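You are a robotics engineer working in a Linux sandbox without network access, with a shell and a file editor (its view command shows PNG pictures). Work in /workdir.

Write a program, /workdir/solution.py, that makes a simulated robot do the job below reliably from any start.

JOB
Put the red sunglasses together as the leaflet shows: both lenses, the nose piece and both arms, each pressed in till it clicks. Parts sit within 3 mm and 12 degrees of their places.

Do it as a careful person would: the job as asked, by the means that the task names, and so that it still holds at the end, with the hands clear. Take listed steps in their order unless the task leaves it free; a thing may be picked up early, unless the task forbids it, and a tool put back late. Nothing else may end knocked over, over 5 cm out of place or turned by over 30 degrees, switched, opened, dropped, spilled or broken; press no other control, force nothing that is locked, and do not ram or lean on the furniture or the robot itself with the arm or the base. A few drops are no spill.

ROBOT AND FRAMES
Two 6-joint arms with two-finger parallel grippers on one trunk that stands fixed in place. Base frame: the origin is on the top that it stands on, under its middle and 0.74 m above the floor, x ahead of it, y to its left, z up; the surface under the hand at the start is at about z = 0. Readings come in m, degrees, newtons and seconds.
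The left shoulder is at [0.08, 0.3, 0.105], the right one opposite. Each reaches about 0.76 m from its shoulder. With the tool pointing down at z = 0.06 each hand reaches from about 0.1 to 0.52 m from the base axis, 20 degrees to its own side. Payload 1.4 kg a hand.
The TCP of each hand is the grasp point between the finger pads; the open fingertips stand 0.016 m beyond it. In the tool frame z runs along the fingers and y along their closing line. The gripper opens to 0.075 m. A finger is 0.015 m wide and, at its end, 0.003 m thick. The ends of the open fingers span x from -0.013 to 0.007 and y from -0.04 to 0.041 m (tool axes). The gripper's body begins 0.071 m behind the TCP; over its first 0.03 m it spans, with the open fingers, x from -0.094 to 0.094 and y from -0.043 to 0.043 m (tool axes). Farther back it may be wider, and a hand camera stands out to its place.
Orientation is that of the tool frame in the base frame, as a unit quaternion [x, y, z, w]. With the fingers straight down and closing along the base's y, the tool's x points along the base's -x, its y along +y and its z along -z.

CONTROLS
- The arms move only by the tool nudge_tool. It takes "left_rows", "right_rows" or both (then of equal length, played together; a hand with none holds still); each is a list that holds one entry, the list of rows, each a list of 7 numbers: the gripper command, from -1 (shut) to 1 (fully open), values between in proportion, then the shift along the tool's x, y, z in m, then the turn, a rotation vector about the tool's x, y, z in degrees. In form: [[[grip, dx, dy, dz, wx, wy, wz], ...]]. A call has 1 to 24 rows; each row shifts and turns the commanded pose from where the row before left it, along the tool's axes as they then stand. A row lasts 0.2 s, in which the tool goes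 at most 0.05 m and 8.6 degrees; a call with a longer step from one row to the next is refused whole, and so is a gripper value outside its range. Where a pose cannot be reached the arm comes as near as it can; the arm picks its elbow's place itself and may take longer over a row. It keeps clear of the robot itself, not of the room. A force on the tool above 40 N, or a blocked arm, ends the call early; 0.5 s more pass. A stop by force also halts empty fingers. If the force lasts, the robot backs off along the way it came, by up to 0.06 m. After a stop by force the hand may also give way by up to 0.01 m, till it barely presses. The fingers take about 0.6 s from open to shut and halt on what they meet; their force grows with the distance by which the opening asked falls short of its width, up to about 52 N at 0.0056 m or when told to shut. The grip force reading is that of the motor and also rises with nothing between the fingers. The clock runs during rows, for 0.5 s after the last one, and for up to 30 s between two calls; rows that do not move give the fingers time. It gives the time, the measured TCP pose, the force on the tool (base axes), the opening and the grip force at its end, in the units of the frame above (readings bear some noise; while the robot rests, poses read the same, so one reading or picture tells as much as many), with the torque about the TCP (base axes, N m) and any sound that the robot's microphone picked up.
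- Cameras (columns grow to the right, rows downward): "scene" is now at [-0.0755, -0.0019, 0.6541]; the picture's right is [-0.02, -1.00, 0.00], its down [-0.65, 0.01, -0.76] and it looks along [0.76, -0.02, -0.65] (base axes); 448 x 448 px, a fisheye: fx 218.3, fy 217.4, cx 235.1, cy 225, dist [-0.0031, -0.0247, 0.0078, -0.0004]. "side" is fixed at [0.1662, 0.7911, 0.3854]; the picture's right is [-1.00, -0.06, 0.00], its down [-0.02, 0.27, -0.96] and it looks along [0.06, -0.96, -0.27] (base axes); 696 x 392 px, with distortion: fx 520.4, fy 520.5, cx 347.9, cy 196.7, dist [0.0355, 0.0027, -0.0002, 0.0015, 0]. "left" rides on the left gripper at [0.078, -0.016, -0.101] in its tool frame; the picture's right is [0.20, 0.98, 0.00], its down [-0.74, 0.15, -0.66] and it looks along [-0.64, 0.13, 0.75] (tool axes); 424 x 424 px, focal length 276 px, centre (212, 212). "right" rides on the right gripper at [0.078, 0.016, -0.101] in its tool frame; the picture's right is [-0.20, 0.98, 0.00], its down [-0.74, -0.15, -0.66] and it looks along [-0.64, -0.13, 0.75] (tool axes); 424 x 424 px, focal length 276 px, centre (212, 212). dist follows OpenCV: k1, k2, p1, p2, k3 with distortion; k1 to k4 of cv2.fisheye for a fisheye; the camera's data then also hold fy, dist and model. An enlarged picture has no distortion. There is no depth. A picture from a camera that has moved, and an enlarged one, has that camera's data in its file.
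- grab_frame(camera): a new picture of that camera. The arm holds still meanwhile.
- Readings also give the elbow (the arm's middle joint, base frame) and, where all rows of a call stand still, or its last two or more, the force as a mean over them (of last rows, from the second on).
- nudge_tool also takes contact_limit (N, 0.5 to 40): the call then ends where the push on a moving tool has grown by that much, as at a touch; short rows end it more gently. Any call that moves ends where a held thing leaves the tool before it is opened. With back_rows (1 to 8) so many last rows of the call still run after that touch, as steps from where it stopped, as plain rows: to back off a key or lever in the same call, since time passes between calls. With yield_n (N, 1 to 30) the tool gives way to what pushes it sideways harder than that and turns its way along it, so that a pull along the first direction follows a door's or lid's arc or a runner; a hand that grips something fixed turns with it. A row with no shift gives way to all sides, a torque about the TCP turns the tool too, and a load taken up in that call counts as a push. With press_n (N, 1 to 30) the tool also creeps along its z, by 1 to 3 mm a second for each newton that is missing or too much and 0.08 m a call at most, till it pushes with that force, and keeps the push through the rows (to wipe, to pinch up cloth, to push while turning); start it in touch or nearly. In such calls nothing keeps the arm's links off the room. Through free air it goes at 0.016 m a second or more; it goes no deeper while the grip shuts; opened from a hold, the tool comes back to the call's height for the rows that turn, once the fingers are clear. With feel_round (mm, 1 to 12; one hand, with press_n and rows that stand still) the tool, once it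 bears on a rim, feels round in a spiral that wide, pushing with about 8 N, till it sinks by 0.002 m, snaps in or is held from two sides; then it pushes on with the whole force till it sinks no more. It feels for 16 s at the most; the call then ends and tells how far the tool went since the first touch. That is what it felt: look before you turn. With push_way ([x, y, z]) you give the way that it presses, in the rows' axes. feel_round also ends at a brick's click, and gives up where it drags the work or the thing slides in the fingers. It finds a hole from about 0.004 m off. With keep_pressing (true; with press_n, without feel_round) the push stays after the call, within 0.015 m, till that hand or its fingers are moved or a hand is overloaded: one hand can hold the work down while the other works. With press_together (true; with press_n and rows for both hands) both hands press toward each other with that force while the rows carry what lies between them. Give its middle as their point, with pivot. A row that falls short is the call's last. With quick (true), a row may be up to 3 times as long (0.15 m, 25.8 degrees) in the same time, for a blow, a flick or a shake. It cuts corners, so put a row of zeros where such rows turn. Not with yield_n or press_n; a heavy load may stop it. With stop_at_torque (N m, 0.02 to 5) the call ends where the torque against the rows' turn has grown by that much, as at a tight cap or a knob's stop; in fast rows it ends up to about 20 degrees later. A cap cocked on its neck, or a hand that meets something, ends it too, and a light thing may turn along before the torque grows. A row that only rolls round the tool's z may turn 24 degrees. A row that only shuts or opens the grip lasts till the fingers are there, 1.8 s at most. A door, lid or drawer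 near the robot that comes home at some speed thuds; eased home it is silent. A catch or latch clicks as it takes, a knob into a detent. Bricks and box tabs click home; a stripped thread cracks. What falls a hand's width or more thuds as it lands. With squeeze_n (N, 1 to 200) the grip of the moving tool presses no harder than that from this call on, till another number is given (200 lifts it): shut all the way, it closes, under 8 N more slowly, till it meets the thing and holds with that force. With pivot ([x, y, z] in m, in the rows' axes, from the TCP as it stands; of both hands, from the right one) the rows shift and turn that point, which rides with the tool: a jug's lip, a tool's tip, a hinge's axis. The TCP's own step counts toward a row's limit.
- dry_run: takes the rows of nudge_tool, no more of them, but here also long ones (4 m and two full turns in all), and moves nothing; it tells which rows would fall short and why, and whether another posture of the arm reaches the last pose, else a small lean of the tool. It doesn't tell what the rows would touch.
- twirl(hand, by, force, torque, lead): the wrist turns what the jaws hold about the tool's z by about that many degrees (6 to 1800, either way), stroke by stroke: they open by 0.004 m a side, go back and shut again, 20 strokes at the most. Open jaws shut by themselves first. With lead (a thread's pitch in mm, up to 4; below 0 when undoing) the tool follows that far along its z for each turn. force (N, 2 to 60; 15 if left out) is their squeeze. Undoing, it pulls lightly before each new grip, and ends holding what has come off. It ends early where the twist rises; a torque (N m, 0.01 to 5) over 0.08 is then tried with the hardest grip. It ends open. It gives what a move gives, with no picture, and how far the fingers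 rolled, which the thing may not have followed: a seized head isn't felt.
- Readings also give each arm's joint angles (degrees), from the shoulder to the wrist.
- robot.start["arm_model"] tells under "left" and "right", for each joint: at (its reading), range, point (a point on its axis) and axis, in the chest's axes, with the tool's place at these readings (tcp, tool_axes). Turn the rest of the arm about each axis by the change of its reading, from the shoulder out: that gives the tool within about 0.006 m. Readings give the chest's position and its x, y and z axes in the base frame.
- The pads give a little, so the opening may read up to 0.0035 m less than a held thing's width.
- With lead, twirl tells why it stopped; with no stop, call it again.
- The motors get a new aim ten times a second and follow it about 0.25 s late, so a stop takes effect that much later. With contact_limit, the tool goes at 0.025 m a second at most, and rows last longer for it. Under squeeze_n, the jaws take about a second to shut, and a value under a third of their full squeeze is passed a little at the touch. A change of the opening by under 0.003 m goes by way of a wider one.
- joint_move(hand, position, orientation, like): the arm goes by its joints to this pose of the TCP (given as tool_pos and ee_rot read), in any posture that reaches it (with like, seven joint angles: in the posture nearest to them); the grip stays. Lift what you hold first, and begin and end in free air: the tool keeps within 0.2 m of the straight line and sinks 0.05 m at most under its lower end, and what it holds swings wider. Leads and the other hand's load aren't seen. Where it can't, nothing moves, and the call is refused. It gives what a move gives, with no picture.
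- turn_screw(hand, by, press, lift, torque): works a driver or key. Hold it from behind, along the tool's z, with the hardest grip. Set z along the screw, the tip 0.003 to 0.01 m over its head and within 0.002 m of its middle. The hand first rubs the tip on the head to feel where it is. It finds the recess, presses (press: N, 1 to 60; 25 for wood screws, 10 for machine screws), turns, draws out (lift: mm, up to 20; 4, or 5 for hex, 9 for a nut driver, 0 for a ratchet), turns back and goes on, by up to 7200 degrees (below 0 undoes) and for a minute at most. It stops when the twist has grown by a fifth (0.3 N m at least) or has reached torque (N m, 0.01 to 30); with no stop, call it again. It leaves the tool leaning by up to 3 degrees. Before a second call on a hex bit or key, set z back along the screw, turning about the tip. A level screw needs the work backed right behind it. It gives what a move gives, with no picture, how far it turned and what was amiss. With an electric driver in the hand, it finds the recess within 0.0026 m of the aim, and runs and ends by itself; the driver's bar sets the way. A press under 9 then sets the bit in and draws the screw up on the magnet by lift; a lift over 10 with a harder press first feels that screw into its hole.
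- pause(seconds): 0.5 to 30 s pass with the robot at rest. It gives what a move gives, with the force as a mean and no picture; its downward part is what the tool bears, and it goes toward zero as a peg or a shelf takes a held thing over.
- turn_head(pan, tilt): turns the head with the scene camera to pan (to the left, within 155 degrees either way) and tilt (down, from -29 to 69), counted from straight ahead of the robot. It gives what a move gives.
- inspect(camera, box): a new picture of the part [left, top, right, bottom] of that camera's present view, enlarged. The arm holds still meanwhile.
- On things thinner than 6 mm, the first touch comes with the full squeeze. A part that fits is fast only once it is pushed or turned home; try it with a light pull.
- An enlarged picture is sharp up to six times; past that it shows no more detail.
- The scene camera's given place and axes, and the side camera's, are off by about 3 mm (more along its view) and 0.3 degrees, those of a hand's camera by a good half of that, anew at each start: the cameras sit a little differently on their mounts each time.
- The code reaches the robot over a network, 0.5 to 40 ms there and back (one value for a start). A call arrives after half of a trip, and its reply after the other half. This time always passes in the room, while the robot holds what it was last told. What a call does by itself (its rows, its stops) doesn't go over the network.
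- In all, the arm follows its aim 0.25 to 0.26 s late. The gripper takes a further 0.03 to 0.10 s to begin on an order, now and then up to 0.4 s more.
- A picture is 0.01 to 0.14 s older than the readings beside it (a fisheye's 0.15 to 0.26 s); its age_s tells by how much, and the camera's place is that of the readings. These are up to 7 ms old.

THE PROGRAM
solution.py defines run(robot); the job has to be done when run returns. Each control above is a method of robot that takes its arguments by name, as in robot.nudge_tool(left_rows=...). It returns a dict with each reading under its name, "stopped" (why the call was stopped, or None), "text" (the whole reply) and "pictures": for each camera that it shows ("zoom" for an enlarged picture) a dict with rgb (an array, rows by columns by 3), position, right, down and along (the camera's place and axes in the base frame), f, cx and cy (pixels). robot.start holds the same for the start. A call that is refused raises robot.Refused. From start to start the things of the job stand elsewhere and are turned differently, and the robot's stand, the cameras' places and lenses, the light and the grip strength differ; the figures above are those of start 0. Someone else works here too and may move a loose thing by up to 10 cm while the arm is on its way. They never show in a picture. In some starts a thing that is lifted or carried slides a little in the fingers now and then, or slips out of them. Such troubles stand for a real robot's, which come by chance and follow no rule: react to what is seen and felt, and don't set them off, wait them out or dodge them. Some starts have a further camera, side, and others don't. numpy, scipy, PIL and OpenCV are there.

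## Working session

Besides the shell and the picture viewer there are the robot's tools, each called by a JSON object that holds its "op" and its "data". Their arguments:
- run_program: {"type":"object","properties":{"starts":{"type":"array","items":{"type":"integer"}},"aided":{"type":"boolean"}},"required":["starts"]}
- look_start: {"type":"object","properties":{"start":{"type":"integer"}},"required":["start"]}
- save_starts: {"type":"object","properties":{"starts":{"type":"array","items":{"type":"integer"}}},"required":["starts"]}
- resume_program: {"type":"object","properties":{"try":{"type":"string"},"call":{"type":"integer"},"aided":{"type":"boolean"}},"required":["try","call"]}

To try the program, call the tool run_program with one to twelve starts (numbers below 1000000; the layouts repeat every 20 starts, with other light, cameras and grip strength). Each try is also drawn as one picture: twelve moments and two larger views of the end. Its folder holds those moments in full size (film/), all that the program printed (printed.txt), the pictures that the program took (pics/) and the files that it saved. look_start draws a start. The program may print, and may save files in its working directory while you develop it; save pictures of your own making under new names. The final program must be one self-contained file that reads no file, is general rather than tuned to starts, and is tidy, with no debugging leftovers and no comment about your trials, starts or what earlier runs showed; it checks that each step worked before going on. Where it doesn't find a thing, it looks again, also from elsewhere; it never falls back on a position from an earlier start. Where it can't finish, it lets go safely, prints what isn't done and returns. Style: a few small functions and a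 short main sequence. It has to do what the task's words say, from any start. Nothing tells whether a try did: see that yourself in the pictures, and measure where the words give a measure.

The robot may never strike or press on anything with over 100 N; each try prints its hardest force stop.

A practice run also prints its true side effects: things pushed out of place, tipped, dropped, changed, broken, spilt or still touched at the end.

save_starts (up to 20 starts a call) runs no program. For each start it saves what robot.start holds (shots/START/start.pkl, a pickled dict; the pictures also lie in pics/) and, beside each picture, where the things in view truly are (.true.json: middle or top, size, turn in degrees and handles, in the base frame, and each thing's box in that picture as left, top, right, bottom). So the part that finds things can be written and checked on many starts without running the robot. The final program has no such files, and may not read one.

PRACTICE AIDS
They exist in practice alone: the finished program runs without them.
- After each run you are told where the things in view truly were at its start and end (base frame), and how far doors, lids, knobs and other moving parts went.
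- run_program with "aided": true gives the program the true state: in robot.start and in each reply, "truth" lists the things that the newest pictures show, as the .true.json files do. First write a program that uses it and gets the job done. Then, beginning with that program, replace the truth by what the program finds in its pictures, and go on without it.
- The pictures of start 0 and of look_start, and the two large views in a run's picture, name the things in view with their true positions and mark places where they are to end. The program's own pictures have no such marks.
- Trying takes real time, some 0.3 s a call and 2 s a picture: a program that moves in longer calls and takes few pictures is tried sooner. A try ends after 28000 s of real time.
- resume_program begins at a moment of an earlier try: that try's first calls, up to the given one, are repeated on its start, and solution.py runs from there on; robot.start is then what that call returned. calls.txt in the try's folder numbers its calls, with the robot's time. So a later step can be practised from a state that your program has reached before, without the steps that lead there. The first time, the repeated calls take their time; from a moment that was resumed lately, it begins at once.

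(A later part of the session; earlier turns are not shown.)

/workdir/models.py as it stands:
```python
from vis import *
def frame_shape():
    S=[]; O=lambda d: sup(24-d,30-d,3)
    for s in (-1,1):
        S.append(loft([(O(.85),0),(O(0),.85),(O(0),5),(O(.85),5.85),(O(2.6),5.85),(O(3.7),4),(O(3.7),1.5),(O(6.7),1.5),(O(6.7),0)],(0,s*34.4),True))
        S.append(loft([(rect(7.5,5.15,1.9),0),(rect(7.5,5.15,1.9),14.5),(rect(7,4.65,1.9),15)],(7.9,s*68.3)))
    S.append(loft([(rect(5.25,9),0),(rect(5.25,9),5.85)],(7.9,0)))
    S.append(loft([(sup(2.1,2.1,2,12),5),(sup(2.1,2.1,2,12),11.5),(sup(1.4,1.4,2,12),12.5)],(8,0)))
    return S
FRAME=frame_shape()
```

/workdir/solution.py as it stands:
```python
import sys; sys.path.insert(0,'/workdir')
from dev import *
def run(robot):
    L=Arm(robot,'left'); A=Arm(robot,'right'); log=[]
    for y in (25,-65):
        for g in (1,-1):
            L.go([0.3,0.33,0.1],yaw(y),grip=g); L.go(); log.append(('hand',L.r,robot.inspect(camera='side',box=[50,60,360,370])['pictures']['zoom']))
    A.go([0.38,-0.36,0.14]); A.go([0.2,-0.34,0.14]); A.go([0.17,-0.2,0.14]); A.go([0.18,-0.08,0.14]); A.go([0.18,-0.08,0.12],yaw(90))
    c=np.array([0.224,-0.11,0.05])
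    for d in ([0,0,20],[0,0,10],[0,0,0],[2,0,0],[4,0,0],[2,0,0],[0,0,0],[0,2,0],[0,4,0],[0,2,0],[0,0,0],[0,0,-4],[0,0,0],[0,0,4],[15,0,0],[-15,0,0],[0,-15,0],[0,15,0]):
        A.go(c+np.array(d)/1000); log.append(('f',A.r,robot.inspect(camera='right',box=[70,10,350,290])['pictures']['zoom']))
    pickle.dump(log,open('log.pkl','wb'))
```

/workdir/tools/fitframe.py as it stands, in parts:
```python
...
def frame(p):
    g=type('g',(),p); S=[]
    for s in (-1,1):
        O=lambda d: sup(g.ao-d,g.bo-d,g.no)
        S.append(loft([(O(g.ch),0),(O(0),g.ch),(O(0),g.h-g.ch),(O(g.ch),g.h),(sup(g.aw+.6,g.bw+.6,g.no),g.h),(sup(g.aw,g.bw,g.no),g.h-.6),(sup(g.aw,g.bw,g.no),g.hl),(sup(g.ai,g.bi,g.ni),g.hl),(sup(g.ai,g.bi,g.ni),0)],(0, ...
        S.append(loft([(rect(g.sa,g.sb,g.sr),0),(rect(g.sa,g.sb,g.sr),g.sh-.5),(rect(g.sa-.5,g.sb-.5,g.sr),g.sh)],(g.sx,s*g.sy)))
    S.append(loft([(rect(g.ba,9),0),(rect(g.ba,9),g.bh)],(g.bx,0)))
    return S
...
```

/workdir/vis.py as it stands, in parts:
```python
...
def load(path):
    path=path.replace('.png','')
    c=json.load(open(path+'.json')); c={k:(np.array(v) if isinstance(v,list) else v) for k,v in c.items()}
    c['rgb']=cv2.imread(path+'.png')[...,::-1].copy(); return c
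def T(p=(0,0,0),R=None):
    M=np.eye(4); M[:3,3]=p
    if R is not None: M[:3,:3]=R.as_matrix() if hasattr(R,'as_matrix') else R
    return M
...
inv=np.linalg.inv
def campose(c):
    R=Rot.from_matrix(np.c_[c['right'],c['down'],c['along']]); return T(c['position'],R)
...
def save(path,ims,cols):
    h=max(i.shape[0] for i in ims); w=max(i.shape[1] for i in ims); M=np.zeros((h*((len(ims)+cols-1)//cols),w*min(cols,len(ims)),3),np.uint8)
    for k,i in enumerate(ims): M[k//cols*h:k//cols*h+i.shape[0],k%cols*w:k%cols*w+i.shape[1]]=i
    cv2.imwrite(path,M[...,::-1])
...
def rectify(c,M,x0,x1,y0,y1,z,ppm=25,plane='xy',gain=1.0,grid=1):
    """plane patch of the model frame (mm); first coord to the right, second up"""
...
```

View /workdir/view/a.png

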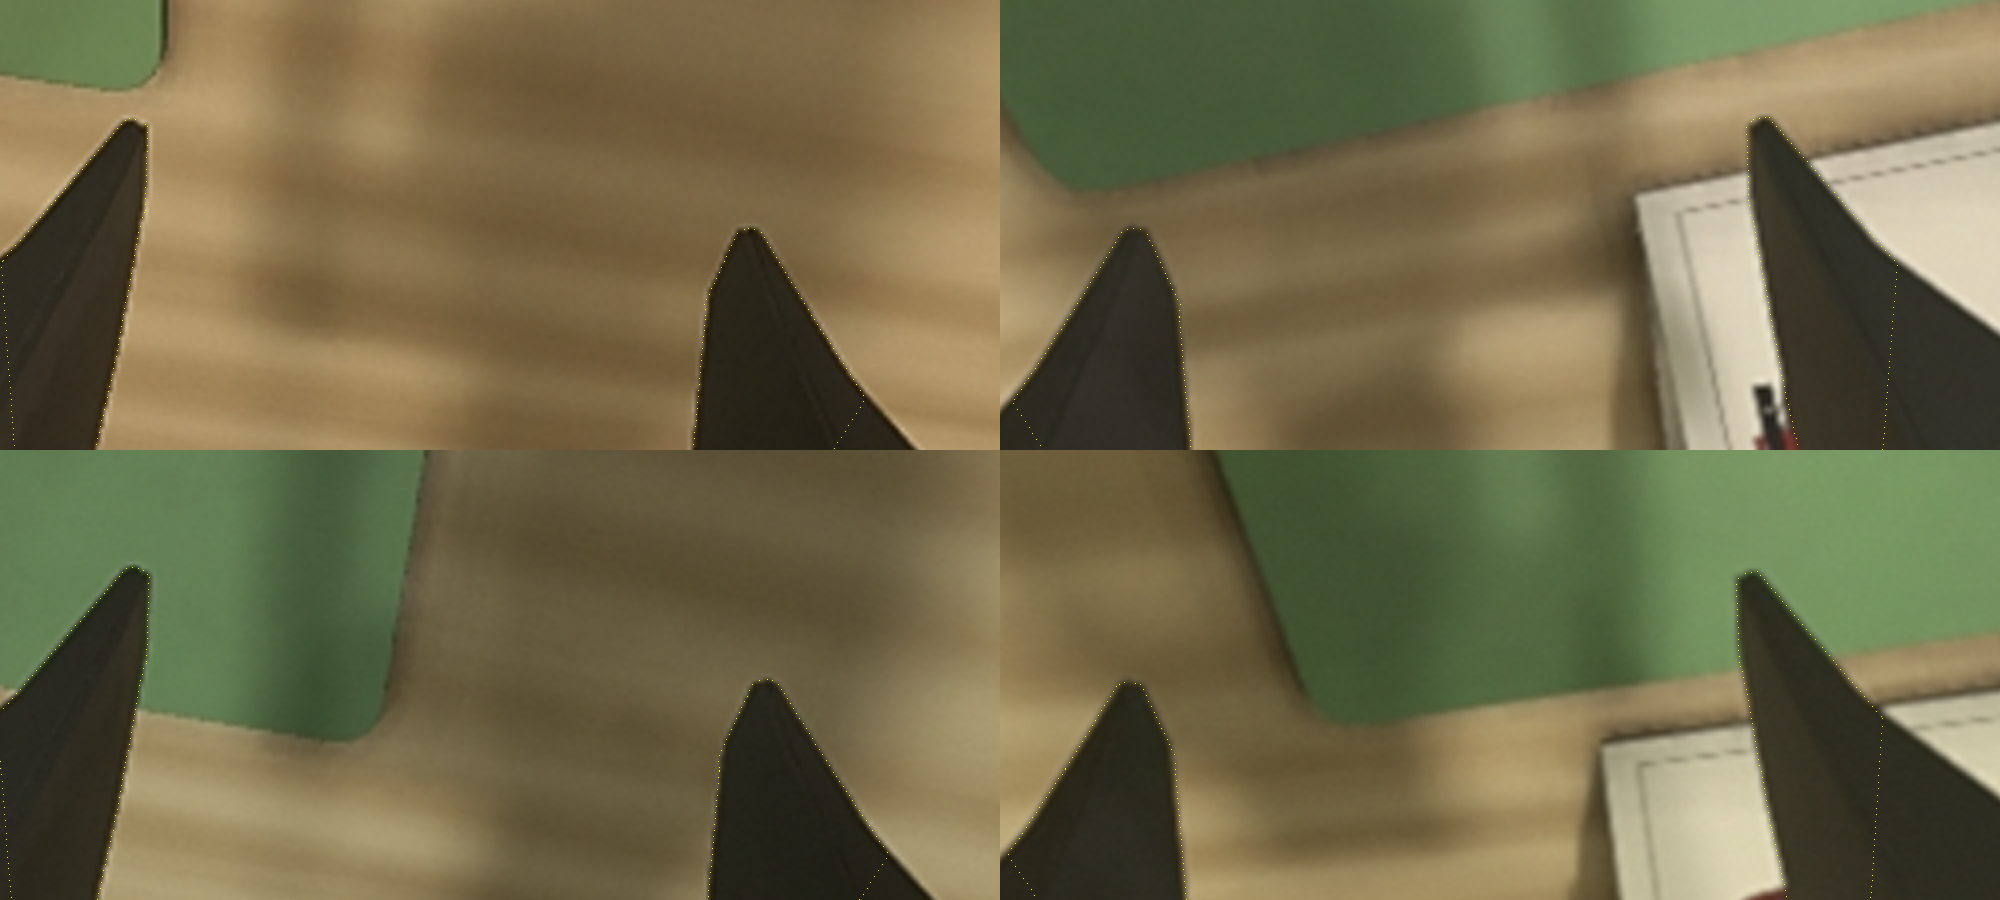

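```bash
cd /workdir; mkdir -p src
cat > src/a_head.py <<'EOF'
"""Assemble the sunglasses: both lenses, the nose piece, then both arms.

Poses are 4 x 4 matrices in the base frame, in metres. Parts are located by fitting their outlines to
pictures; a hand's reading is corrected by what its own camera shows.
"""
import itertools

import cv2
import numpy as np
from numpy.linalg import inv, norm
from scipy.ndimage import map_coordinates
from scipy.sparse.csgraph import dijkstra
from scipy.spatial import ConvexHull
from scipy.spatial.transform import Rotation

MM = 0.001
BOARD_TOP = 8 * MM


class Trouble(Exception):
    """A step did not come out as intended."""


# ---------------------------------------------------------------- poses

def pose(position=(0, 0, 0), rotation=np.eye(3)):
    m = np.eye(4)
    m[:3, :3], m[:3, 3] = rotation, position
    return m


def shift(x=0.0, y=0.0, z=0.0):
    """A translation, given in millimetres."""
    return pose(np.array([x, y, z]) * MM)


def turn(axes, *degrees):
    return pose(rotation=Rotation.from_euler(axes, degrees if degrees[1:] else degrees[0], degrees=True).as_matrix())


def twist(step):
    return pose(step[:3], Rotation.from_rotvec(step[3:]).as_matrix())


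def offset(a, b):
    """The shift and rotation vector that lead from pose a to pose b, in the axes of a."""
    m = inv(a) @ b
    return np.r_[m[:3, 3], Rotation.from_matrix(m[:3, :3]).as_rotvec()]


def apart(a, b):
    """Distance in millimetres and angle in degrees between two poses."""
    step = offset(a, b)
    return norm(step[:3]) / MM, np.degrees(norm(step[3:]))


def between(a, b, mm, degrees):
    """Evenly spaced poses from a (left out) to b."""
    distance, angle = apart(a, b)
    count = int(max(distance / mm, angle / degrees)) + 1
    step = offset(a, b)
    return [a @ twist(step * (i + 1) / count) for i in range(count)]


def place(m, points):
    return points @ m[:3, :3].T + m[:3, 3]


def heading(m):
    return np.degrees(np.arctan2(m[1, 0], m[0, 0]))


DOWN = turn('y', 180)
EOF
cat > src/b_shapes.py <<'EOF'


# ---------------------------------------------------------------- shapes (given in millimetres)

def oval(a, b, power=2, count=24):
    angle = np.arange(count) * 2 * np.pi / count
    c, s = np.cos(angle), np.sin(angle)
    return np.c_[a * c, b * s] / (abs(c) ** power + abs(s) ** power)[:, None] ** (1 / power)


def oblong(x0, x1, y0, y1, radius=0.4):
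    angle = np.radians([0, 45, 90])
    corner = np.c_[abs(x1 - x0) / 2 + radius * (np.cos(angle) - 1), abs(y1 - y0) / 2 + radius * (np.sin(angle) - 1)]
    return np.r_[corner, (corner * [-1, 1])[::-1], -corner, (corner * [1, -1])[::-1]] + [(x0 + x1) / 2, (y0 + y1) / 2]


def solid(sections, at=np.eye(4), hollow=False):
    """A closed surface through the (outline, height) sections, as a grid of points."""
    grid = np.array([np.c_[outline, np.full(len(outline), z)] for outline, z in sections]) * MM
    if hollow:
        return place(at, np.r_[grid, grid[:1]])
    caps = np.broadcast_to(grid.mean(1, keepdims=True), grid.shape)
    return place(at, np.r_[caps[:1], grid, caps[-1:]])


def corners(shape):
    return np.concatenate([grid.reshape(-1, 3) for grid in shape])


def frame_shape():
    """Lying on its front, the brow toward +x."""
    rim = [(0.85, 0), (0, 0.85), (0, 5), (0.85, 5.85), (2.6, 5.85), (3.7, 4), (3.7, 1.5), (6.7, 1.5), (6.7, 0)]
    socket = [(oblong(-7.5 + d, 7.5 - d, -5.15 + d, 5.15 - d, 1.9), z) for d, z in ((0, 0), (0, 14.5), (0.5, 15))]
    shape = [solid([(oblong(2.65, 13.15, -9, 9), z) for z in (0, 5.85)]),
             solid([(oval(r, r, count=12), z) for r, z in ((2.1, 5), (2.1, 11.5), (1.4, 12.5))], shift(8))]
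    for side in (-1, 1):
        shape.append(solid([(oval(24 - d, 30 - d, 3, 48), z) for d, z in rim], shift(y=34.4 * side), hollow=True))
        shape.append(solid(socket, shift(7.9, 68.3 * side)))
    return shape


def nose_shape():
    """Standing on its hole, the wings toward -x."""
    head = solid([(oval(r, r), z) for r, z in ((6, 0), (6.5, 0.5), (6.5, 13.5), (6, 14))])
    wing = [(oblong(-20.7 + d, -d, -1.85 + d, 1.85 - d), z) for d, z in ((0.3, 0), (0, 0.4), (0, 13), (0.3, 13.4))]
    return [head] + [solid(wing, shift(-1, 4.65 * side) @ turn('z', -6.7 * side)) for side in (-1, 1)]


def finger_shape(width, whole=False):
    """Both fingers in the tool frame, at this opening in millimetres."""
    sections = [(-32.4, 6.5, 0.8, 7.85, -14), (-20.1, 6.2, 0, 5.45, 0), (-8, 7, 0, 2.2, 14.8), (-7, 5.8, 0, 1.9, 16)]
    sections = [(-90, 8, 1, 24, -60), (-65, 8, 1, 22, -45)] * whole + sections
    half = width / 2 + 0.6
    return [solid([(oblong(x0, x1, side * (half + y0), side * (half + y1)), z) for x0, x1, y0, y1, z in sections])
            for side in (-1, 1)]


def lens_shape():
    return [solid([(oval(19.5, 25.5, 3, 48), z) for z in (3.2, 3.6)])]
EOF
cat > src/c_sight.py <<'EOF'


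# ---------------------------------------------------------------- fitting shapes to pictures

def redness(rgb):
    return np.clip((rgb[..., 0] - rgb[..., 1]) / (rgb[..., 0] + rgb[..., 1] + 10), -0.1, 0.4) / 0.35


def greyness(rgb):
    return np.minimum((rgb[..., 2] + 3) / (rgb[..., :2].max(2) + 3), 1.1) / 0.2


def brownness(rgb):
    return -np.minimum(abs((rgb[..., 0] - rgb[..., 1]) / (rgb[..., 0] + rgb[..., 1] + 10) - 0.06), 0.2) / 0.13


def darkness(rgb):
    return -rgb[..., 1] / 60


def camera_pose(picture):
    axes = Rotation.from_matrix(np.c_[picture['right'], picture['down'], picture['along']])
    return pose(picture['position'], axes.as_matrix())


class View:
    """A picture and the pose that it was taken from."""

    def __init__(self, picture, camera=None):
        self.picture = picture
        self.rgb = cv2.GaussianBlur(picture['rgb'].astype(np.float32), (0, 0), 0.8)
        self.camera = camera_pose(picture) if camera is None else camera
        self.f, self.centre = picture['f'], np.array([picture['cx'], picture['cy']]) - 0.5
        self.size = np.array(self.rgb.shape[1::-1])
        self.hidden = np.zeros(self.rgb.shape[:2], bool)

    def pixels(self, points):
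        local = (points - self.camera[:3, 3]) @ self.camera[:3, :3]
        flat = local[..., :2] / np.maximum(local[..., 2:], MM)
        if self.picture.get('model') == 'fisheye':
            radius = norm(flat, axis=-1, keepdims=True) + 1e-9
            angle = np.arctan(radius)
            flat = flat / radius * angle * np.polyval([*self.picture['dist'][::-1], 1], angle ** 2)
        return flat * self.f + self.centre

    def on_level(self, pixels, z):
        """The points at height z that an undistorted picture shows at these pixels."""
        rays = np.insert((pixels - self.centre) / self.f, 2, 1, axis=-1) @ self.camera[:3, :3].T
        return self.camera[:3, 3] + rays * (z - self.camera[2, 3]) / rays[..., 2:]

    def scale(self, m):
        """Pixels per millimetre at this pose."""
        return self.f * MM / ((m[:3, 3] - self.camera[:3, 3]) @ self.camera[:3, 2])

    def draw(self, shape, m):
        """The shape's mask, and the pairs of model points where its surface turns out of sight."""
        mask, folds = np.zeros(self.hidden.shape, np.uint8), []
        for grid in shape:
            here = self.pixels(place(m, grid))
            beside = np.roll(here, -1, 1)
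            a, b = beside[1:] - here[:-1], here[1:] - beside[:-1]
            front = a[..., 0] * b[..., 1] < a[..., 1] * b[..., 0]
            quads = np.stack([here[:-1], beside[:-1], beside[1:], here[1:]], 2)[front]
            for quad in np.round(np.clip(quads, -1e4, 1e4) * 16).astype(np.int32):
                cv2.fillConvexPoly(mask, quad, 1, shift=4)
            for axis, ends in enumerate((np.roll(grid, -1, 1)[:-1], grid[1:])):
                fold = front != np.roll(front, 1, axis)
                folds.append(np.stack([grid[:-1][fold], ends[fold]], 1))
        return mask, np.concatenate(folds)

    def hide(self, shape, m, margin=0.7):
        """Ignore what this shape covers, with a margin in millimetres."""
        size = 2 * int(margin * self.scale(m) + 1.5) + 1
        self.hidden |= cv2.dilate(self.draw(shape, m)[0], np.ones((size, size))) > 0

    def outline(self, shape, m, spacing=2.5):
        """Model points on the visible outline, and its outward normals in the picture."""
        mask, folds = self.draw(shape, m)
        along = np.diff(self.pixels(place(m, folds)), axis=1)[:, 0]
        length = np.minimum(norm(along, axis=1), 2000)
        total = np.cumsum(length)
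        marks = np.arange(spacing / 2, total[-1], spacing)
        k = np.searchsorted(total, marks)
        points = folds[k, 1] + (folds[k, 0] - folds[k, 1]) * ((total[k] - marks) / length[k])[:, None]
        normals = along[k, ::-1] * [1, -1] / norm(along[k], axis=1, keepdims=True)
        at = self.pixels(place(m, points))
        ahead, behind = (sample(mask, at + d * normals, 0) for d in (1.8, -1.8))
        normals[ahead > 0] *= -1
        keep = (ahead != behind) & (at > 3).all(1) & (at < self.size - 4).all(1) & ~sample(self.hidden, at, 0)
        return points[keep], normals[keep]


def sample(image, pixels, order=1):
    return map_coordinates(image, [pixels[..., 1], pixels[..., 0]], order=order, mode='nearest')


def find_edges(view, colour, at, normals, reach):
    """How far along each normal the colour ends, in pixels, and whether it clearly does."""
    steps = np.arange(-reach - 2, reach + 2.01, 0.5)
    profile = sample(colour, at[:, None] + steps[:, None] * normals[:, None])
    fall, steps = profile[:, :-6] - profile[:, 6:], steps[3:-3]
    peaks = (fall[:, 1:-1] >= fall[:, :-2]) & (fall[:, 1:-1] > fall[:, 2:])
    k = np.argmax(peaks * np.minimum(fall[:, 1:-1], 0.8) * np.exp(-(steps[1:-1] / reach) ** 2), 1)
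    rows = np.arange(len(at))
    a, b, c = (fall[rows, k + i] for i in range(3))
    distance = steps[k + 1] + np.clip(0.25 * (a - c) / np.minimum(a - 2 * b + c, -1e-6), -0.5, 0.5)
    return distance, peaks[rows, k] & (b > 0.2) & ~sample(view.hidden, at + distance[:, None] * normals, 0)


def fit(shape, tint, guess, views, doubt, reaches=(3, 2, 1.2, 0.7, 0.4, 0.4), start=None):
    """Refine a pose by the outline. doubt: how far the guess may be off along and about its axes (mm, degrees).

    Returns the pose and the share of the outline that the pictures bear out."""
    m, colours = guess if start is None else start, [tint(view.rgb) for view in views]
    stiffness = 1 / (np.array(doubt) * ([MM] * 3 + [np.pi / 180] * 3)) ** 2
    for reach in reaches:
        matches = []
        for view, colour in zip(views, colours):
            points, normals = view.outline(shape, m)
            at, pixels = view.pixels(place(m, points)), max(2.5, reach * view.scale(m))
            distance, found = find_edges(view, colour, at, normals, pixels)
            matches.append((view, points, normals, at + distance[:, None] * normals, found, pixels))
        for _ in range(3):
            lhs, rhs, agree = np.diag(stiffness), -stiffness * offset(guess, m), []
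            for view, points, normals, edges, found, pixels in matches:
                gaps = [((view.pixels(place(m @ twist(step), points)) - edges) * normals).sum(1)
                        for step in np.eye(7, 6, -1) * 1e-5]
                slope = (np.array(gaps[1:]) - gaps[0]) / 1e-5
                weight = found / (1 + (gaps[0] / (pixels / 4)) ** 2) / pixels ** 2
                lhs, rhs = lhs + slope * weight @ slope.T, rhs - slope * weight @ gaps[0]
                agree.append(found & (abs(gaps[0]) < 0.5 * pixels))
            m = m @ twist(np.linalg.solve(lhs, rhs))
    agree = np.concatenate(agree)
    return m, agree.sum() / max(len(agree), 40)


def slide(shape, tint, guess, view, reach):
    """Move a pose across the view, by up to reach millimetres, to where its outline best meets the colour's edges."""
    scale = view.scale(guess)
    points, normals = view.outline(shape, guess, 4)
    colour = cv2.GaussianBlur(tint(view.rgb), (0, 0), max(1.0, 0.6 * scale))
    slopes = np.stack(np.gradient(colour)[::-1], -1) * ~view.hidden[..., None] * max(1.0, 0.6 * scale)
    span = int(reach * scale) + 1
    slopes = np.pad(slopes / np.hypot(norm(slopes, axis=-1, keepdims=True), 0.2), ((span,), (span,), (0,)))
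    votes = np.zeros((2 * span + 1, 2 * span + 1))
    for (u, v), normal in zip(np.round(view.pixels(place(guess, points))).astype(int), normals):
        votes -= slopes[v:v + 2 * span + 1, u:u + 2 * span + 1] @ normal
    step = (np.array(np.unravel_index(votes.argmax(), votes.shape))[::-1] - span) / scale * MM
    return pose(view.camera[:3, :2] @ step) @ guess
EOF
cat > src/d_kin.py <<'EOF'


# ---------------------------------------------------------------- the robot's build

WRIST = shift(43.3, 0, 166.7)
UPPER_ARM, FOREARM, ELBOW_BEND, WRIST_LINK = 264.0, 252.2, 13.76, 73.8
LOWEST, HIGHEST = np.array([-140, -80, 8, -85, -80, -115]), np.array([140, 112, 165, 86, 80, 115])


def links(side, q):
    """Poses of the shoulder, the elbow, the wrist and the tool at these joint angles."""
    shoulder = shift(60, 300 * side, 105) @ turn('z', q[0]) @ shift(20)
    elbow = shoulder @ turn('y', q[1]) @ shift(z=UPPER_ARM)
    wrist = elbow @ turn('y', q[2] - ELBOW_BEND) @ shift(z=FOREARM) @ turn('y', q[3] + ELBOW_BEND) @ shift(z=WRIST_LINK)
    return shoulder, elbow, wrist, wrist @ turn('XZ', -q[4], -q[5]) @ WRIST


def joints(side, tool):
    """The joint angles that put the tool at this pose."""
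    x, y, z = (tool @ inv(WRIST))[:3, 3] / MM - [60, 300 * side, 105]
    swing = np.degrees(np.arctan2(y, x))
    pitch, lean, roll = Rotation.from_matrix((turn('z', -swing) @ tool @ DOWN)[:3, :3]).as_euler('YXZ', degrees=True)
    out = np.hypot(x, y) - 20 + WRIST_LINK * np.sin(np.radians(pitch))
    up = z + WRIST_LINK * np.cos(np.radians(pitch))
    bend = np.arccos(np.clip((out ** 2 + up ** 2 - UPPER_ARM ** 2 - FOREARM ** 2) / (2 * UPPER_ARM * FOREARM), -1, 1))
    lift = np.degrees(np.arctan2(out, up) - np.arctan2(FOREARM * np.sin(bend), UPPER_ARM + FOREARM * np.cos(bend)))
    bend = np.degrees(bend) + ELBOW_BEND * (bend > 0)
    return np.array([swing, lift, bend, 180 + pitch - lift - bend, lean, roll])
EOF
cat > tools/build.sh <<'EOF'
cd /workdir; cat src/[a-z]_*.py > core.py
EOF
sh tools/build.sh; cat > tools/t.py <<'EOF'
import sys; sys.path.insert(0,'/workdir')
from core import *; import pickle, vis, time
np.set_printoptions(precision=2,suppress=True,linewidth=200)
tool=lambda r,h: pose(r[h+'_tool_pos'],Rotation.from_quat(r[h+'_ee_rot']).as_matrix())
log=pickle.load(open('runs/007_start0/log.pkl','rb'))
for (tag,r,c),h,s in ((log[0],'left',1),(log[5],'right',-1)):
    q=joints(s,tool(r,h)); print(q,r[h+'_joint angles'],apart(links(s,q)[3],tool(r,h)))
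X=shift(300,100,80)@turn('xyz',20,-10,30)@DOWN; print(apart(links(1,joints(1,X))[3],X))
D=[]
for s in range(20):
    st=pickle.load(open(f'shots/{s}/start.pkl','rb'))
    for h in ('left','right'):
        Tl=tool(st,h); m,q=fit(finger_shape(st[h+'_width']*1000),darkness,Tl,[View(st['pictures'][h])],[5,5,5,.01,.01,.01],(4,3,2,1,1,1)); D.append([*offset(Tl,m)[:3]*1000,q])
        if s==0 and h=='right': mount=inv(m)@camera_pose(st['pictures'][h]); nominal=inv(Tl)@camera_pose(st['pictures'][h])
print(np.mean(D,0),np.std(D,0))
F=shift(224,-80,8); FR=frame_shape()
for c in [vis.load(f) for f in ('runs/003_start0/pics/063_right','runs/005_start0/pics/008_zoom','runs/005_start0/pics/017_zoom','runs/006_start0/pics/025_right','runs/006_start0/pics/014_right')]+[log[5][2]]:
    t=time.time(); Tr=camera_pose(c)@inv(nominal); v=View(c,Tr@mount); v.hide(finger_shape(75,True),Tr)
    m,q=fit(FR,redness,F,[v],[30,30,30,6,6,6],(6,4,3,2,1.2,.7,.4,.4),slide(FR,redness,F,v,35)); Tt=F@inv(m)@Tr
    print(joints(-1,Tr),joints(-1,Tt)-joints(-1,Tr),round(q,2),round(time.time()-t,2))
EOF
python3 tools/t.py
```

```text
[  9.8    3.27 106.97  70.22   0.21  14.91] [-9.8, 3.3, 0.0, 107.0, 70.1, 90.2, 14.9] (np.float64(3.1031676915590914e-14), np.float64(9.18650431187653e-15))
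[ 54.87   4.91 114.23  61.    -0.09  34.97] [54.9, 5.0, 0.0, 114.2, 60.9, 90.0, -34.9] (np.float64(6.245004513516506e-14), np.float64(5.581803371976551e-15))
(np.float64(1.4321715647129734e-13), np.float64(2.027207307097358e-14))
[-0.46 -0.16 -0.26  0.66] [1.48 1.27 1.41 0.02]
[ 42.3    6.35  91.34  82.02   0.42 -42.67] [ 0.78 -1.9   2.52 -2.6   0.46 -1.81] 0.98 0.06
[ 45.16   9.18 106.83  63.81   0.34 -45.65] [ 1.09 -1.93  2.4  -2.64 -0.32 -2.28] 0.99 0.11
[ 57.21   7.84 108.51  63.73   0.18  32.67] [ 1.11 -1.21  1.92 -2.67  0.28 -2.29] 0.97 0.09
[ 38.38   8.91 114.93  62.27  -9.31 -39.49] [ 0.98 -2.01  2.25 -2.46 -0.17 -2.46] 0.95 0.08
[ 33.98 -26.26 132.17  72.52   0.03  55.93] [ 1.61 -2.81  1.24 -0.82  0.38 -2.74] 0.99 0.05
[ 54.93   4.83 114.29  61.    -0.07  34.89] [ 1.27 -1.19  1.76 -2.47  0.16 -2.41] 0.92 0.09
```

```bash
cd /workdir; cat > src/e_hand.py <<'EOF'


def hull(points):
    """A convex body: its corner points and its bounding planes."""
    body = ConvexHull(points)
    return points[body.vertices], np.unique(np.round(body.equations, 4), axis=0)


def brick(x0, x1, y0, y1, z0, z1):
    return np.array(list(itertools.product((x0, x1), (y0, y1), (z0, z1)))) * MM


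def hand_bodies(side, width):
    """Convex bodies round the fingers, the rail, the motor and the camera, in the tool frame."""
    bodies, half = [], width / 2
    for s in (-1, 1):
        levels = [brick(x0, 8, s * half, s * (half + thick), z, z)
                  for x0, thick, z in ((-8, 3, 16), (-33, 9, -14), (-66, 23, -45), (-92, 25, -52), (-92, 25, -75))]
        bodies += [np.concatenate(levels[i:i + 2]) for i in range(4)]
    motor = corners([solid([(oval(31, 31, count=12), z) for z in (-190, -80)], shift(-43))])
    camera = brick(68, 102, -17 * side - 17, -17 * side + 17, -126, -88)
    stalk = brick(-20, 80, -17 * side - 7, 7 * side, -125, -106)
    return [hull(points) for points in (*bodies, brick(-94, 10, -44, 44, -105, -58), motor, camera, stalk)]


def rod(a, b, radius, step=8):
    """Balls (x, y, z, radius) along a line; radius and step in millimetres."""
    count = int(norm(np.subtract(b, a)) / MM / step) + 2
    return np.c_[np.linspace(a, b, count), np.full(count, radius * MM)]


def balls_on(points, m, radius=1.0):
    return np.c_[place(m, points), np.full(len(points), radius * MM)]


class Room:
    """What a hand must keep clear of: balls round the things, and the surface underneath."""

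    def __init__(self, side, width, balls, floor, load=None):
        self.side, self.balls, self.floor = side, balls, floor
        bodies = hand_bodies(side, width) + ([] if load is None else [hull(load)])
        self.points = np.concatenate([points for points, _ in bodies])
        self.planes = np.concatenate([planes for _, planes in bodies])
        self.firsts = np.cumsum([0] + [len(planes) for _, planes in bodies[:-1]])

    def gap(self, tool):
        """The distance from the hand to the nearest thing, in millimetres."""
        near = self.balls[norm(self.balls[:, :3] - tool[:3, 3], axis=1) < 0.25]
        depths = place(inv(tool), near[:, :3]) @ self.planes[:, :3].T + self.planes[:, 3]
        gaps = np.maximum.reduceat(depths, self.firsts, axis=1) - near[:, 3:]
        return gaps.min(initial=0.1) / MM

    def height(self, tool):
        points = place(tool, self.points)
        return (points[:, 2] - self.floor(points)).min() / MM

    def free(self, tool):
        return min(self.gap(tool), self.height(tool))


class Hand:
    """One arm. Its true pose is the reading corrected by joint offsets, which its camera keeps up to date."""

    def __init__(self, robot, name):
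        self.robot, self.name, self.side = robot, name, 1 if name == 'left' else -1
        self.reply, self.grip, self.offsets, self.heard = robot.start, 1.0, np.zeros(6), ''
        self.picture = robot.start['pictures'][name]
        self.mount = inv(self.reading) @ camera_pose(self.picture)

    @property
    def reading(self):
        rotation = Rotation.from_quat(self.reply[self.name + '_ee_rot']).as_matrix()
        return pose(self.reply[self.name + '_tool_pos'], rotation)

    @property
    def pose(self):
        return links(self.side, joints(self.side, self.reading) + self.offsets)[3]

    @property
    def width(self):
        return self.reply[self.name + '_width'] / MM

    def is_at(self, tool):
        self.offsets = joints(self.side, tool) - joints(self.side, self.reading)

    def reaches(self, tool, spare=0.0):
        q = joints(self.side, tool) - self.offsets
        if (q < LOWEST + spare).any() or (q > HIGHEST - spare).any():
            return False
        shoulder, elbow, _, _ = links(self.side, q)
        own_arm = np.r_[rod(shoulder[:3, 3], elbow[:3, 3], 0, 20), rod(shoulder[:3, 3] * [0.75, 1, 0], shoulder[:3, 3], 0, 20)]
        ends = place(tool, np.array([[85, -17 * self.side, -107], [0, 0, 0], [-70, 0, -70], [-10, 0, -70]]) * MM)
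        return (norm(own_arm[:, None, :3] - ends, axis=2) > np.array([62, 60, 85, 85]) * MM).all()

    def rows(self, path):
        """The rows that lead from the present reading through these true poses."""
        aims = [self.reading] + [links(self.side, joints(self.side, tool) - self.offsets)[3] for tool in path]
        steps = [offset(a, b) for a, b in zip(aims, aims[1:])]
        return [[self.grip, *step[:3].tolist(), *np.degrees(step[3:]).tolist()] for step in steps]

    def play(self, rows, **options):
        for i in range(0, len(rows), 24):
            self.reply = self.robot.nudge_tool(**{self.name + '_rows': [rows[i:i + 24]]}, **options)
            self.heard += ' '.join(line for line in self.reply['text'].splitlines() if 'click' in line)
            if self.reply['stopped']:
                return False
        return True

    def move(self, goal, mm=20, **options):
        """Go straight to a pose, by this many millimetres a row."""
        return self.play(self.rows(between(self.pose, goal, mm, 7)), **options)

    def settle(self, goal, mm=20, within=0.6):
        for _ in range(4):
            if not self.move(goal, mm):
                raise Trouble(f'the {self.name} hand was stopped')
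            distance, angle = apart(self.pose, goal)
            if distance < within and angle < 1:
                return
        if distance > 4:
            raise Trouble(f'the {self.name} hand fell short')

    def jaws(self, width, **options):
        """Open or shut to a width in millimetres."""
        self.grip = float(np.clip(width / 37.5 - 1, -1, 1))
        self.play([[self.grip, 0, 0, 0, 0, 0, 0]] * 3, **options)

    def look(self, points=None, margin=5):
        """A view from this hand's camera, enlarged round the points, with the fingers masked out."""
        view = View(self.picture, self.pose @ self.mount)
        if points is None:
            picture = self.robot.grab_frame(camera=self.name)['pictures'][self.name]
        else:
            picture = enlarge(self.robot, self.name, view, points, margin)
        view = View(picture, view.camera)
        view.hide(finger_shape(self.width, whole=True), self.pose)
        return view

    def find_mount(self):
        """The camera sits a little off its nominal place: measure that by the open fingertips."""
        fingers = finger_shape(self.width)
        view = self.look(place(self.pose, corners(fingers)))
        view.hidden[:] = False
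        seen, _ = fit(fingers, darkness, self.pose, [view], (5, 5, 5, 0.01, 0.01, 0.01), (4, 3, 2, 1, 0.7, 0.7))
        self.mount = inv(seen) @ view.camera


def enlarge(robot, name, view, points, margin):
    """An enlarged picture of what lies round the points in a camera's whole view; margin in millimetres."""
    at = view.pixels(points)
    low, high = np.clip([at.min(0), at.max(0)], 0, view.size)
    distance = norm(points.mean(0) - view.camera[:3, 3])
    half = np.clip((high - low).max() / 2 + margin * MM / distance * view.f, view.size.max() / 12, view.size.min() / 2)
    middle = np.clip((low + high) / 2, half, view.size - half)
    box = [int(round(value)) for value in (*(middle - half), *(middle + half))]
    return robot.inspect(camera=name, box=box)['pictures']['zoom']
EOF
sh tools/build.sh
cat > dbg.py <<'EOF'
from core import *
import pickle, vis
np.set_printoptions(precision=2,suppress=True,linewidth=200)
def fmt(m):
    return f"{np.round(m[:3,3]*1000,1)} {np.round(Rotation.from_matrix(m[:3,:3]).as_euler('xyz',degrees=True),1)}"
def off(a,b):
    o=offset(a,b); return f"{np.round(o[:3]*1000,2)} {np.round(np.degrees(o[3:]),1)}"
def overlay(view,items,scale=1.5):
    im=cv2.resize(view.picture['rgb'],None,fx=scale,fy=scale,interpolation=cv2.INTER_CUBIC)
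    for (shape,m),col in zip(items,[(255,255,0),(0,255,255),(255,0,255),(255,255,255)]*3):
        try: P,_=view.outline(shape,m,2)
        except IndexError: continue
        for u in (view.pixels(place(m,P))+.5)*scale-.5: im[int(round(u[1])),int(round(u[0]))]=col
    return im
def keep(name,view,items,scale=1.5):
    cv2.imwrite(name+'.png',overlay(view,items,scale)[...,::-1])
def say(h,tag=''):
    r=h.reply; extra=[l for l in r['text'].split('\n') if not l.startswith(('t:','left_','right_','chest','head','left joints','right joints'))]
    print(tag,r['t'],fmt(h.pose),'F',r[h.name+'_ft_force'],'w',round(h.width,1),r[h.name+'_gripper_force'],extra)
def truth(reply,name):
    return [pose(np.array([*t['centre'][:2],t['foot_top_z'][0]]))@turn('z',t['yaw']+90) for t in reply['truth'] if t['name']==name]
EOF
cat > tools/t.py <<'EOF'
import sys; sys.path.insert(0,'/workdir')
from models import *; import pickle
p,groups,Ms=pickle.load(open('view/framefit.pkl','rb'))
c9=load('runs/002_start0/pics/009_zoom'); c10=load('runs/002_start0/pics/010_zoom')
M=inv(campose(c9))@T([0.2233,-0.0752,0.0121])
save('view/a.png',[rectify(c9,M@T([0,0.142,0]),50,110,-5,75,0,ppm=9,plane='xz',grid=5),rectify(c9,M@T([0,0.142,0]),50,110,65,145,0,ppm=9,plane='xz',grid=5),rectify(load('runs/002_start0/pics/007_zoom'),inv(campose(load('runs/002_start0/pics/007_zoom')))@T([0.2226,-0.0759,0.0171]),50,110,100,180,30,ppm=9,grid=5)],3)
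EOF
python3 tools/t.py
```

```text
(no output)
```

View /workdir/view/a.png

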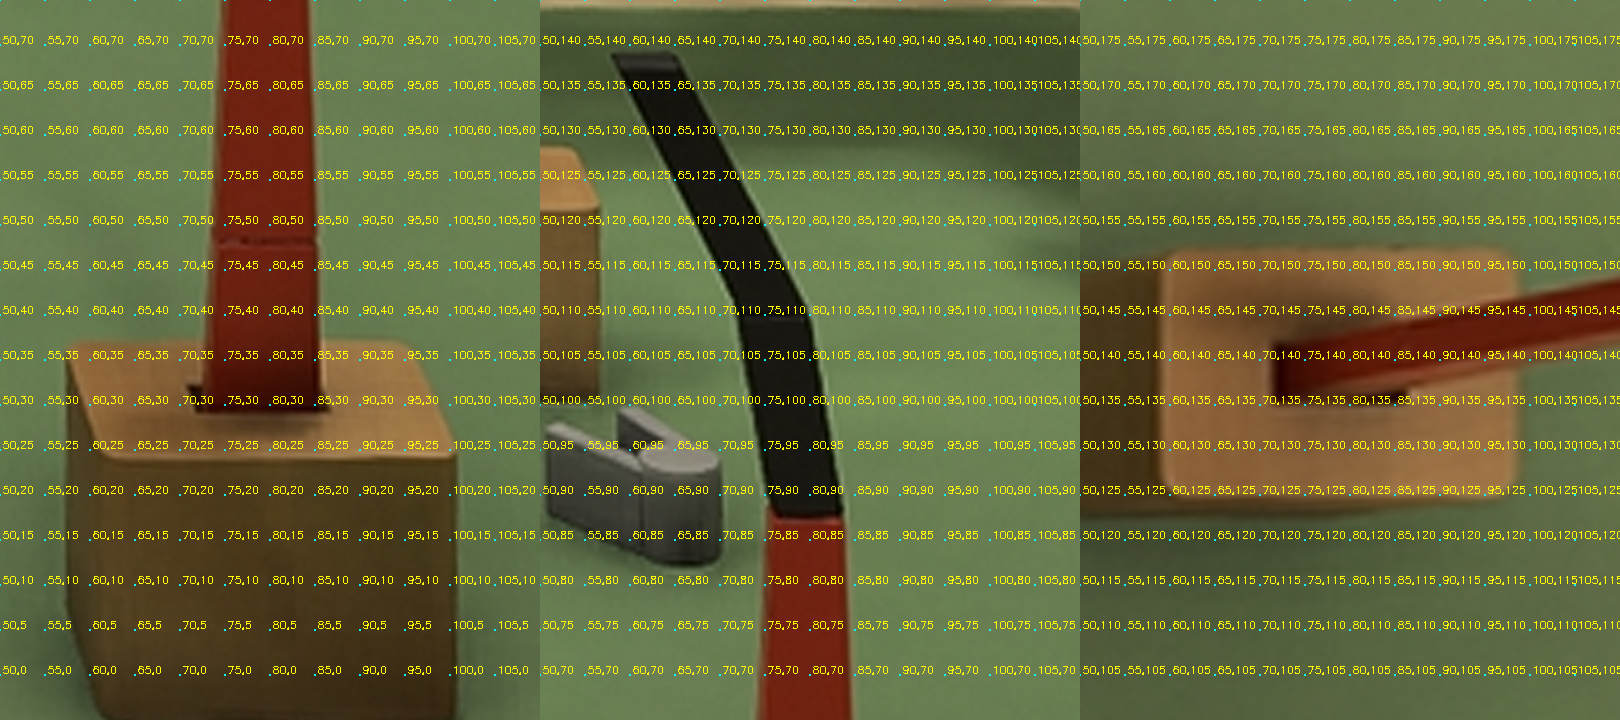

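```bash
cd /workdir
cat > src/f_route.py <<'EOF'


def plan_route(hand, goal, room, margin=14):
    """Poses to pass through on straight lines that stay in reach and clear of everything."""
    start = hand.pose
    ends = [(end, room.gap(end), room.height(end)) for end in (start, goal)]

    def allowed(tool):
        away = [0.3 * apart(end, tool)[0] - 1.5 for end, _, _ in ends]
        gap = min(margin, *(end[1] + more for end, more in zip(ends, away)))
        height = min(margin, *(end[2] + more for end, more in zip(ends, away)))
        return room.gap(tool) > gap and room.height(tool) > height and (hand.reaches(tool) or away[0] < 3)

    def is_open(a, b):
        return all(allowed(tool) for tool in between(a, b, 9, 4)[::-1])

    if is_open(start, goal):
        return [goal]
    nodes, known, chance = [start, goal], {}, np.random.default_rng(0)
    first, last = joints(hand.side, start), joints(hand.side, goal)
    nodes += [tool for tool in (shift(z=up) @ end for end in (start, goal) for up in (30, 60)) if allowed(tool)]
    for spread in (0.7, 1.0, 1.5, 2.0):
        for _ in range(120):
            q = first + (last - first) * chance.uniform(-0.1, 1.1) + spread * chance.normal(0, [12, 14, 14, 16, 4, 25])
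            tool = links(hand.side, q)[3]
            if tool[2, 3] < 0.28 and tool[0, 3] < 0.47 and hand.reaches(tool, 2) and allowed(tool):
                nodes.append(tool)
        marks = np.array([place(tool, np.eye(4, 3) * 0.1).ravel() for tool in nodes])
        cost = norm(marks[:, None] - marks, axis=2) + 0.05
        for _ in range(150):
            for edge in (edge for edge, fine in known.items() if not fine):
                cost[edge] = 0
            before = dijkstra(cost, indices=0, return_predecessors=True)[1]
            path = [1]
            while before[path[0]] >= 0:
                path.insert(0, before[path[0]])
            if path[0] != 0:
                break
            for edge in zip(path, path[1:]):
                if edge not in known:
                    known[edge] = is_open(nodes[edge[0]], nodes[edge[1]])
                if not known[edge]:
                    break
            else:
                return [nodes[i] for i in path[1:]]
    raise Trouble(f'no clear way for the {hand.name} hand')


def travel(hand, goal, room):
    for tool in plan_route(hand, goal, room):
        hand.settle(tool, 25, within=4)
EOF
sh tools/build.sh
cat > exp.py <<'EOF'
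from dbg import *
FRAME=frame_shape(); LENS=lens_shape(); NOSE=nose_shape()
def obstacles(F,skip=()):
    B=[]
    for s in (-1,1):
        A=F@shift(80,140*s)
        if ('arm',s) not in skip: B+= [rod(*place(A,np.array([[0,0,30],[0,0,100]])*MM),6),rod(*place(A,np.array([[0,0,100],[-18,0,138]])*MM),5)]
        B+=[balls_on(np.array(list(itertools.product(np.linspace(-19,19,6),np.linspace(-13,13,5),(10,20,29))))*MM,A)]
        if ('lens',s) not in skip: B+=[balls_on(corners(LENS),F@shift(-30,150*s,14))]
    if 'frame' not in skip: B+=[balls_on(corners(FRAME)[::3],F)]
    return np.concatenate(B)
floor=lambda p: BOARD_TOP
def sync(h,F,name=None,wide=False,hide=None):
    v=h.look(place(F,corners(FRAME)),25 if wide else 5)
    if hide: v.hide(*hide)
    if wide: m,q=fit(FRAME,redness,F,[v],[30,30,30,6,6,6],(6,4,3,2,1.2,.7,.4,.4),slide(FRAME,redness,F,v,35))
    else: m,q=fit(FRAME,redness,F,[v],[5,5,5,2,2,2])
    print('sync',off(F,m),round(q,2)); h.is_at(F@inv(m)@h.pose); v.camera=h.pose@h.mount
    if name: keep(name,v,[(FRAME,F)])
    return v
def see(h,shape,tint,X,doubt,name=None,reach=8):
    v=h.look(place(X,corners(shape)),reach+3)
    m,q=fit(shape,tint,X,[v],doubt,start=slide(shape,tint,X,v,reach)); print('see',off(X,m),round(q,2),fmt(m))
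    if name: keep(name,v,[(shape,m)])
    return m
EOF
cat > solution.py <<'EOF'
import sys; sys.path.insert(0,'/workdir')
from exp import *
def run(robot):
    F=truth(robot.start,'sunglasses frame')[0]; s=-1
    h=Hand(robot,'right'); h.find_mount(); print(off(inv(h.reading)@camera_pose(h.picture),h.mount))
    R=turn('z',-90*s)@DOWN
    travel(h,F@shift(0,34*s,70)@R,Room(s,75,obstacles(F),floor)); say(h)
    sync(h,F,'a',True); print(h.offsets)
    L=F@shift(-30,150*s,14); G=shift(z=16)@R
    travel(h,shift(z=25)@L@G,Room(s,75,obstacles(F),floor)); h.jaws(55)
    L=see(h,LENS,brownness,L,[8,8,8,1,1,10],'b')
    h.settle(shift(z=8)@L@G); L=see(h,LENS,brownness,L,[8,8,8,1,1,10],'c',3)
    h.settle(L@G,5); L=see(h,LENS,brownness,L,[8,8,8,1,1,10],'d',3); print('in hand',fmt(inv(h.pose)@L))
    h.jaws(0,squeeze_n=20); say(h,'shut'); held=inv(h.pose)@L
    h.settle(shift(z=20)@h.pose,8); say(h,'lift')
    held=inv(h.pose)@see(h,LENS,brownness,h.pose@held,[2,2,2,2,3,2],'e',3); print('in hand',fmt(held))
    goal=F@shift(0,34.4*s,1.5)
    travel(h,shift(z=25)@goal@inv(held),Room(s,42,obstacles(F,[('lens',s)]),floor))
    for k,up in enumerate((10,6,6)):
        v=sync(h,F,None,False,(LENS,h.pose@held)); v.hidden[:]=False; v.hide(finger_shape(h.width,True),h.pose)
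        m,q=fit(LENS,brownness,h.pose@held,[v],[1,1,1,1,1,1],(1.2,.7,.4)); print('lens',off(h.pose@held,m),q,'err',off(goal,h.pose@held)); keep(f'f{k}',v,[(FRAME,F),(LENS,m)])
        h.settle(shift(z=up)@goal@inv(held),8,0.3)
    h.move(shift(z=4.3)@goal@inv(held),1); say(h,'down')
    sync(h,F,'g',False,(LENS,h.pose@held)); print('err',off(goal,h.pose@held))
    h.jaws(47); say(h,'open'); h.settle(shift(z=15)@h.pose,5)
    m=see(h,LENS,brownness,goal,[2,2,3,4,4,4],'h',3)
    h.jaws(0); h.settle(goal@shift(z=16+8)@R,5)
    for n in (5,10,20,30):
        h.play([[h.grip,0,0,0,0,0,0]]*6,press_n=n); say(h,f'press {n}')
    h.settle(goal@shift(z=16+25)@R,5); h.jaws(60); sync(h,F,'i'); m=see(h,LENS,brownness,goal,[2,2,3,4,4,4],'j',3)
EOF
```

```text
(no output)
```

{"op": "run_program", "data": {"starts": [0], "aided": true}}

```text
start 0: the program ran to its end; ended at 48 s after 52 calls; force stops 0; side effects: none; picture: runs/008_start0/film.png
truly, at the start (base frame, m): dark lens middle [0.194, 0.07, 0.024], turned -90.0 degrees; sunglasses arm middle [0.297, 0.062, 0.08], turned -90.0 degrees; dark lens middle [0.194, -0.23, 0.024], turned -90.0 degrees; sunglasses arm middle [0.297, -0.218, 0.08], turned -90.0 degrees; nose piece middle [0.322, -0.156, 0.015], turned -29.0 degrees; green work board middle [0.284, -0.08, 0.019], turned -90.0 degrees; sunglasses frame middle [0.224, -0.08, 0.016], turned -90.0 degrees; leaflet middle [0.58, -0.054, 0.133], turned -90.0 degrees; folded grey t-shirt middle [0.1, 0.598, 0.029], turned -89.0 degrees; folded grey t-shirt middle [0.107, 0.601, 0.009], turned -91.0 degrees
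truly, at the end (base frame, m): dark lens middle [0.194, 0.07, 0.024], turned -90.0 degrees; sunglasses arm middle [0.297, 0.062, 0.08], turned -90.0 degrees; dark lens middle [0.224, -0.115, 0.012], turned -90.0 degrees; sunglasses arm middle [0.297, -0.218, 0.08], turned -90.0 degrees; nose piece middle [0.322, -0.156, 0.015], turned -29.0 degrees; sunglasses frame middle [0.224, -0.08, 0.016], turned -90.0 degrees; green work board middle [0.284, -0.08, 0.019], turned -90.0 degrees; leaflet middle [0.58, -0.054, 0.133], turned -90.0 degrees; folded grey t-shirt middle [0.1, 0.598, 0.029], turned -89.0 degrees; folded grey t-shirt middle [0.107, 0.601, 0.009], turned -91.0 degrees
[ 0.81 -0.27  0.35] [-0. -0. -0.]
 4.7 [ 225.  -115.2   78.8] [-179.2   -0.2  -89.6] F [0.9, -0.3, 1.4] w 75.0 0.1 []
sync [ 3.84 -7.15  2.96] [-1.8  0.8  1.2] 0.94
[ 1.16 -1.28  1.97 -2.61  0.31 -2.37]
see [ 2.07 -1.29 -3.91] [-0.8 -0.2  0. ] 0.95 [ 196.1 -231.3   18.1] [-0.8 -0.2  0. ]
see [-0.58  1.11  0.  ] [0.3 0.2 0.1] 0.97 [ 195.5 -230.2   18.1] [-0.5 -0.   0.1]
see [-0.23 -0.59 -0.08] [ 0.1  0.2 -0.2] 0.94 [ 195.3 -230.8   18. ] [-0.5  0.2 -0.1]
in hand [ 0.5  0.7 15.8] [-179.9    0.   -89.9]
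shut 15.9 [ 196.  -229.9   33.7] [179.8  -0.6 -90.1] F [-0.6, 0.3, 0.3] w 38.2 15.9 []
lift 17.0 [ 195.9 -230.    53.1] [180.   -0.4 -90.1] F [-2.1, -1.4, -1.9] w 38.2 15.8 []
see [0.62 0.05 0.21] [-0.3 -0.5 -0. ] 1.0 [ 195.8 -230.8   37.7] [-0.5 -0.6 -0.2]
in hand [ 0.7  0.1 15.5] [179.9   0.6 -89.9]
sync [-0.49 -0.04  0.43] [-0.1 -0.1  0.1] 0.99
lens [ 0.1   0.05 -0.35] [-0.3 -0.3  0.4] 0.8198757763975155 err [ 0.22 -0.73 24.47] [ 0.   0.1 -0.1]
sync [-0.51 -0.03 -0.42] [-0.2 -0.2  0.1] 0.93
lens [ 0.05  0.31 -0.38] [0.4 0.1 0.2] 0.7105263157894737 err [ 0.31 -0.13 10.36] [ 0.   0.3 -0.2]
sync [ 0.7  -0.88  0.16] [ 0.   0.  -0.3] 0.91
lens [ 0.37  0.53 -0.53] [0.1 0.1 0. ] 0.7302631578947368 err [-0.83  0.45  5.84] [-0.2  0.1  0.1]
down 26.9 [ 224.4 -113.8   30.2] [179.3  -0.  -90. ] F [0.6, 1.2, 0.8] w 38.2 15.7 []
sync [-0.17  0.45  0.05] [0.1 0.1 0. ] 0.92
err [ 0.23 -0.56  5.28] [-0.3  0.1 -0.1]
open 28.3 [ 224.3 -114.8   29. ] [179.5   0.2 -90. ] F [-2.1, -1.3, -0.6] w 46.9 0.1 []
see [0.39 0.32 0.54] [ 0.  -0.9  0.6] 0.85 [ 224.4 -114.1   10. ] [ 0.  -0.9  0.6]
press 5 38.5 [ 224.7 -114.4   28.3] [-179.9    0.1  -90.3] F [-0.7, 0.9, 6.1] w 0.0 3.5 ['heard: snap']
press 10 40.2 [ 224.7 -114.6   28. ] [-179.9    0.1  -90.3] F [-0.8, 2.1, 10.7] w 0.0 3.7 []
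press 20 42.0 [ 224.3 -114.7   27.1] [-179.9    0.   -90.3] F [-1.3, 0.9, 19.5] w 0.0 3.5 []
press 30 43.7 [ 222.7 -117.    23.8] [179.9  -0.6 -90.3] F [-0.3, 5.2, 28.0] w 0.0 3.4 []
sync [-0.41  0.24  0.03] [0.1 0.1 0.3] 0.71
see [ 0.24  0.47 -1.07] [ 0.3 -0.8  0.6] 0.88 [ 224.2 -113.9    8.4] [ 0.3 -0.8  0.6]
```

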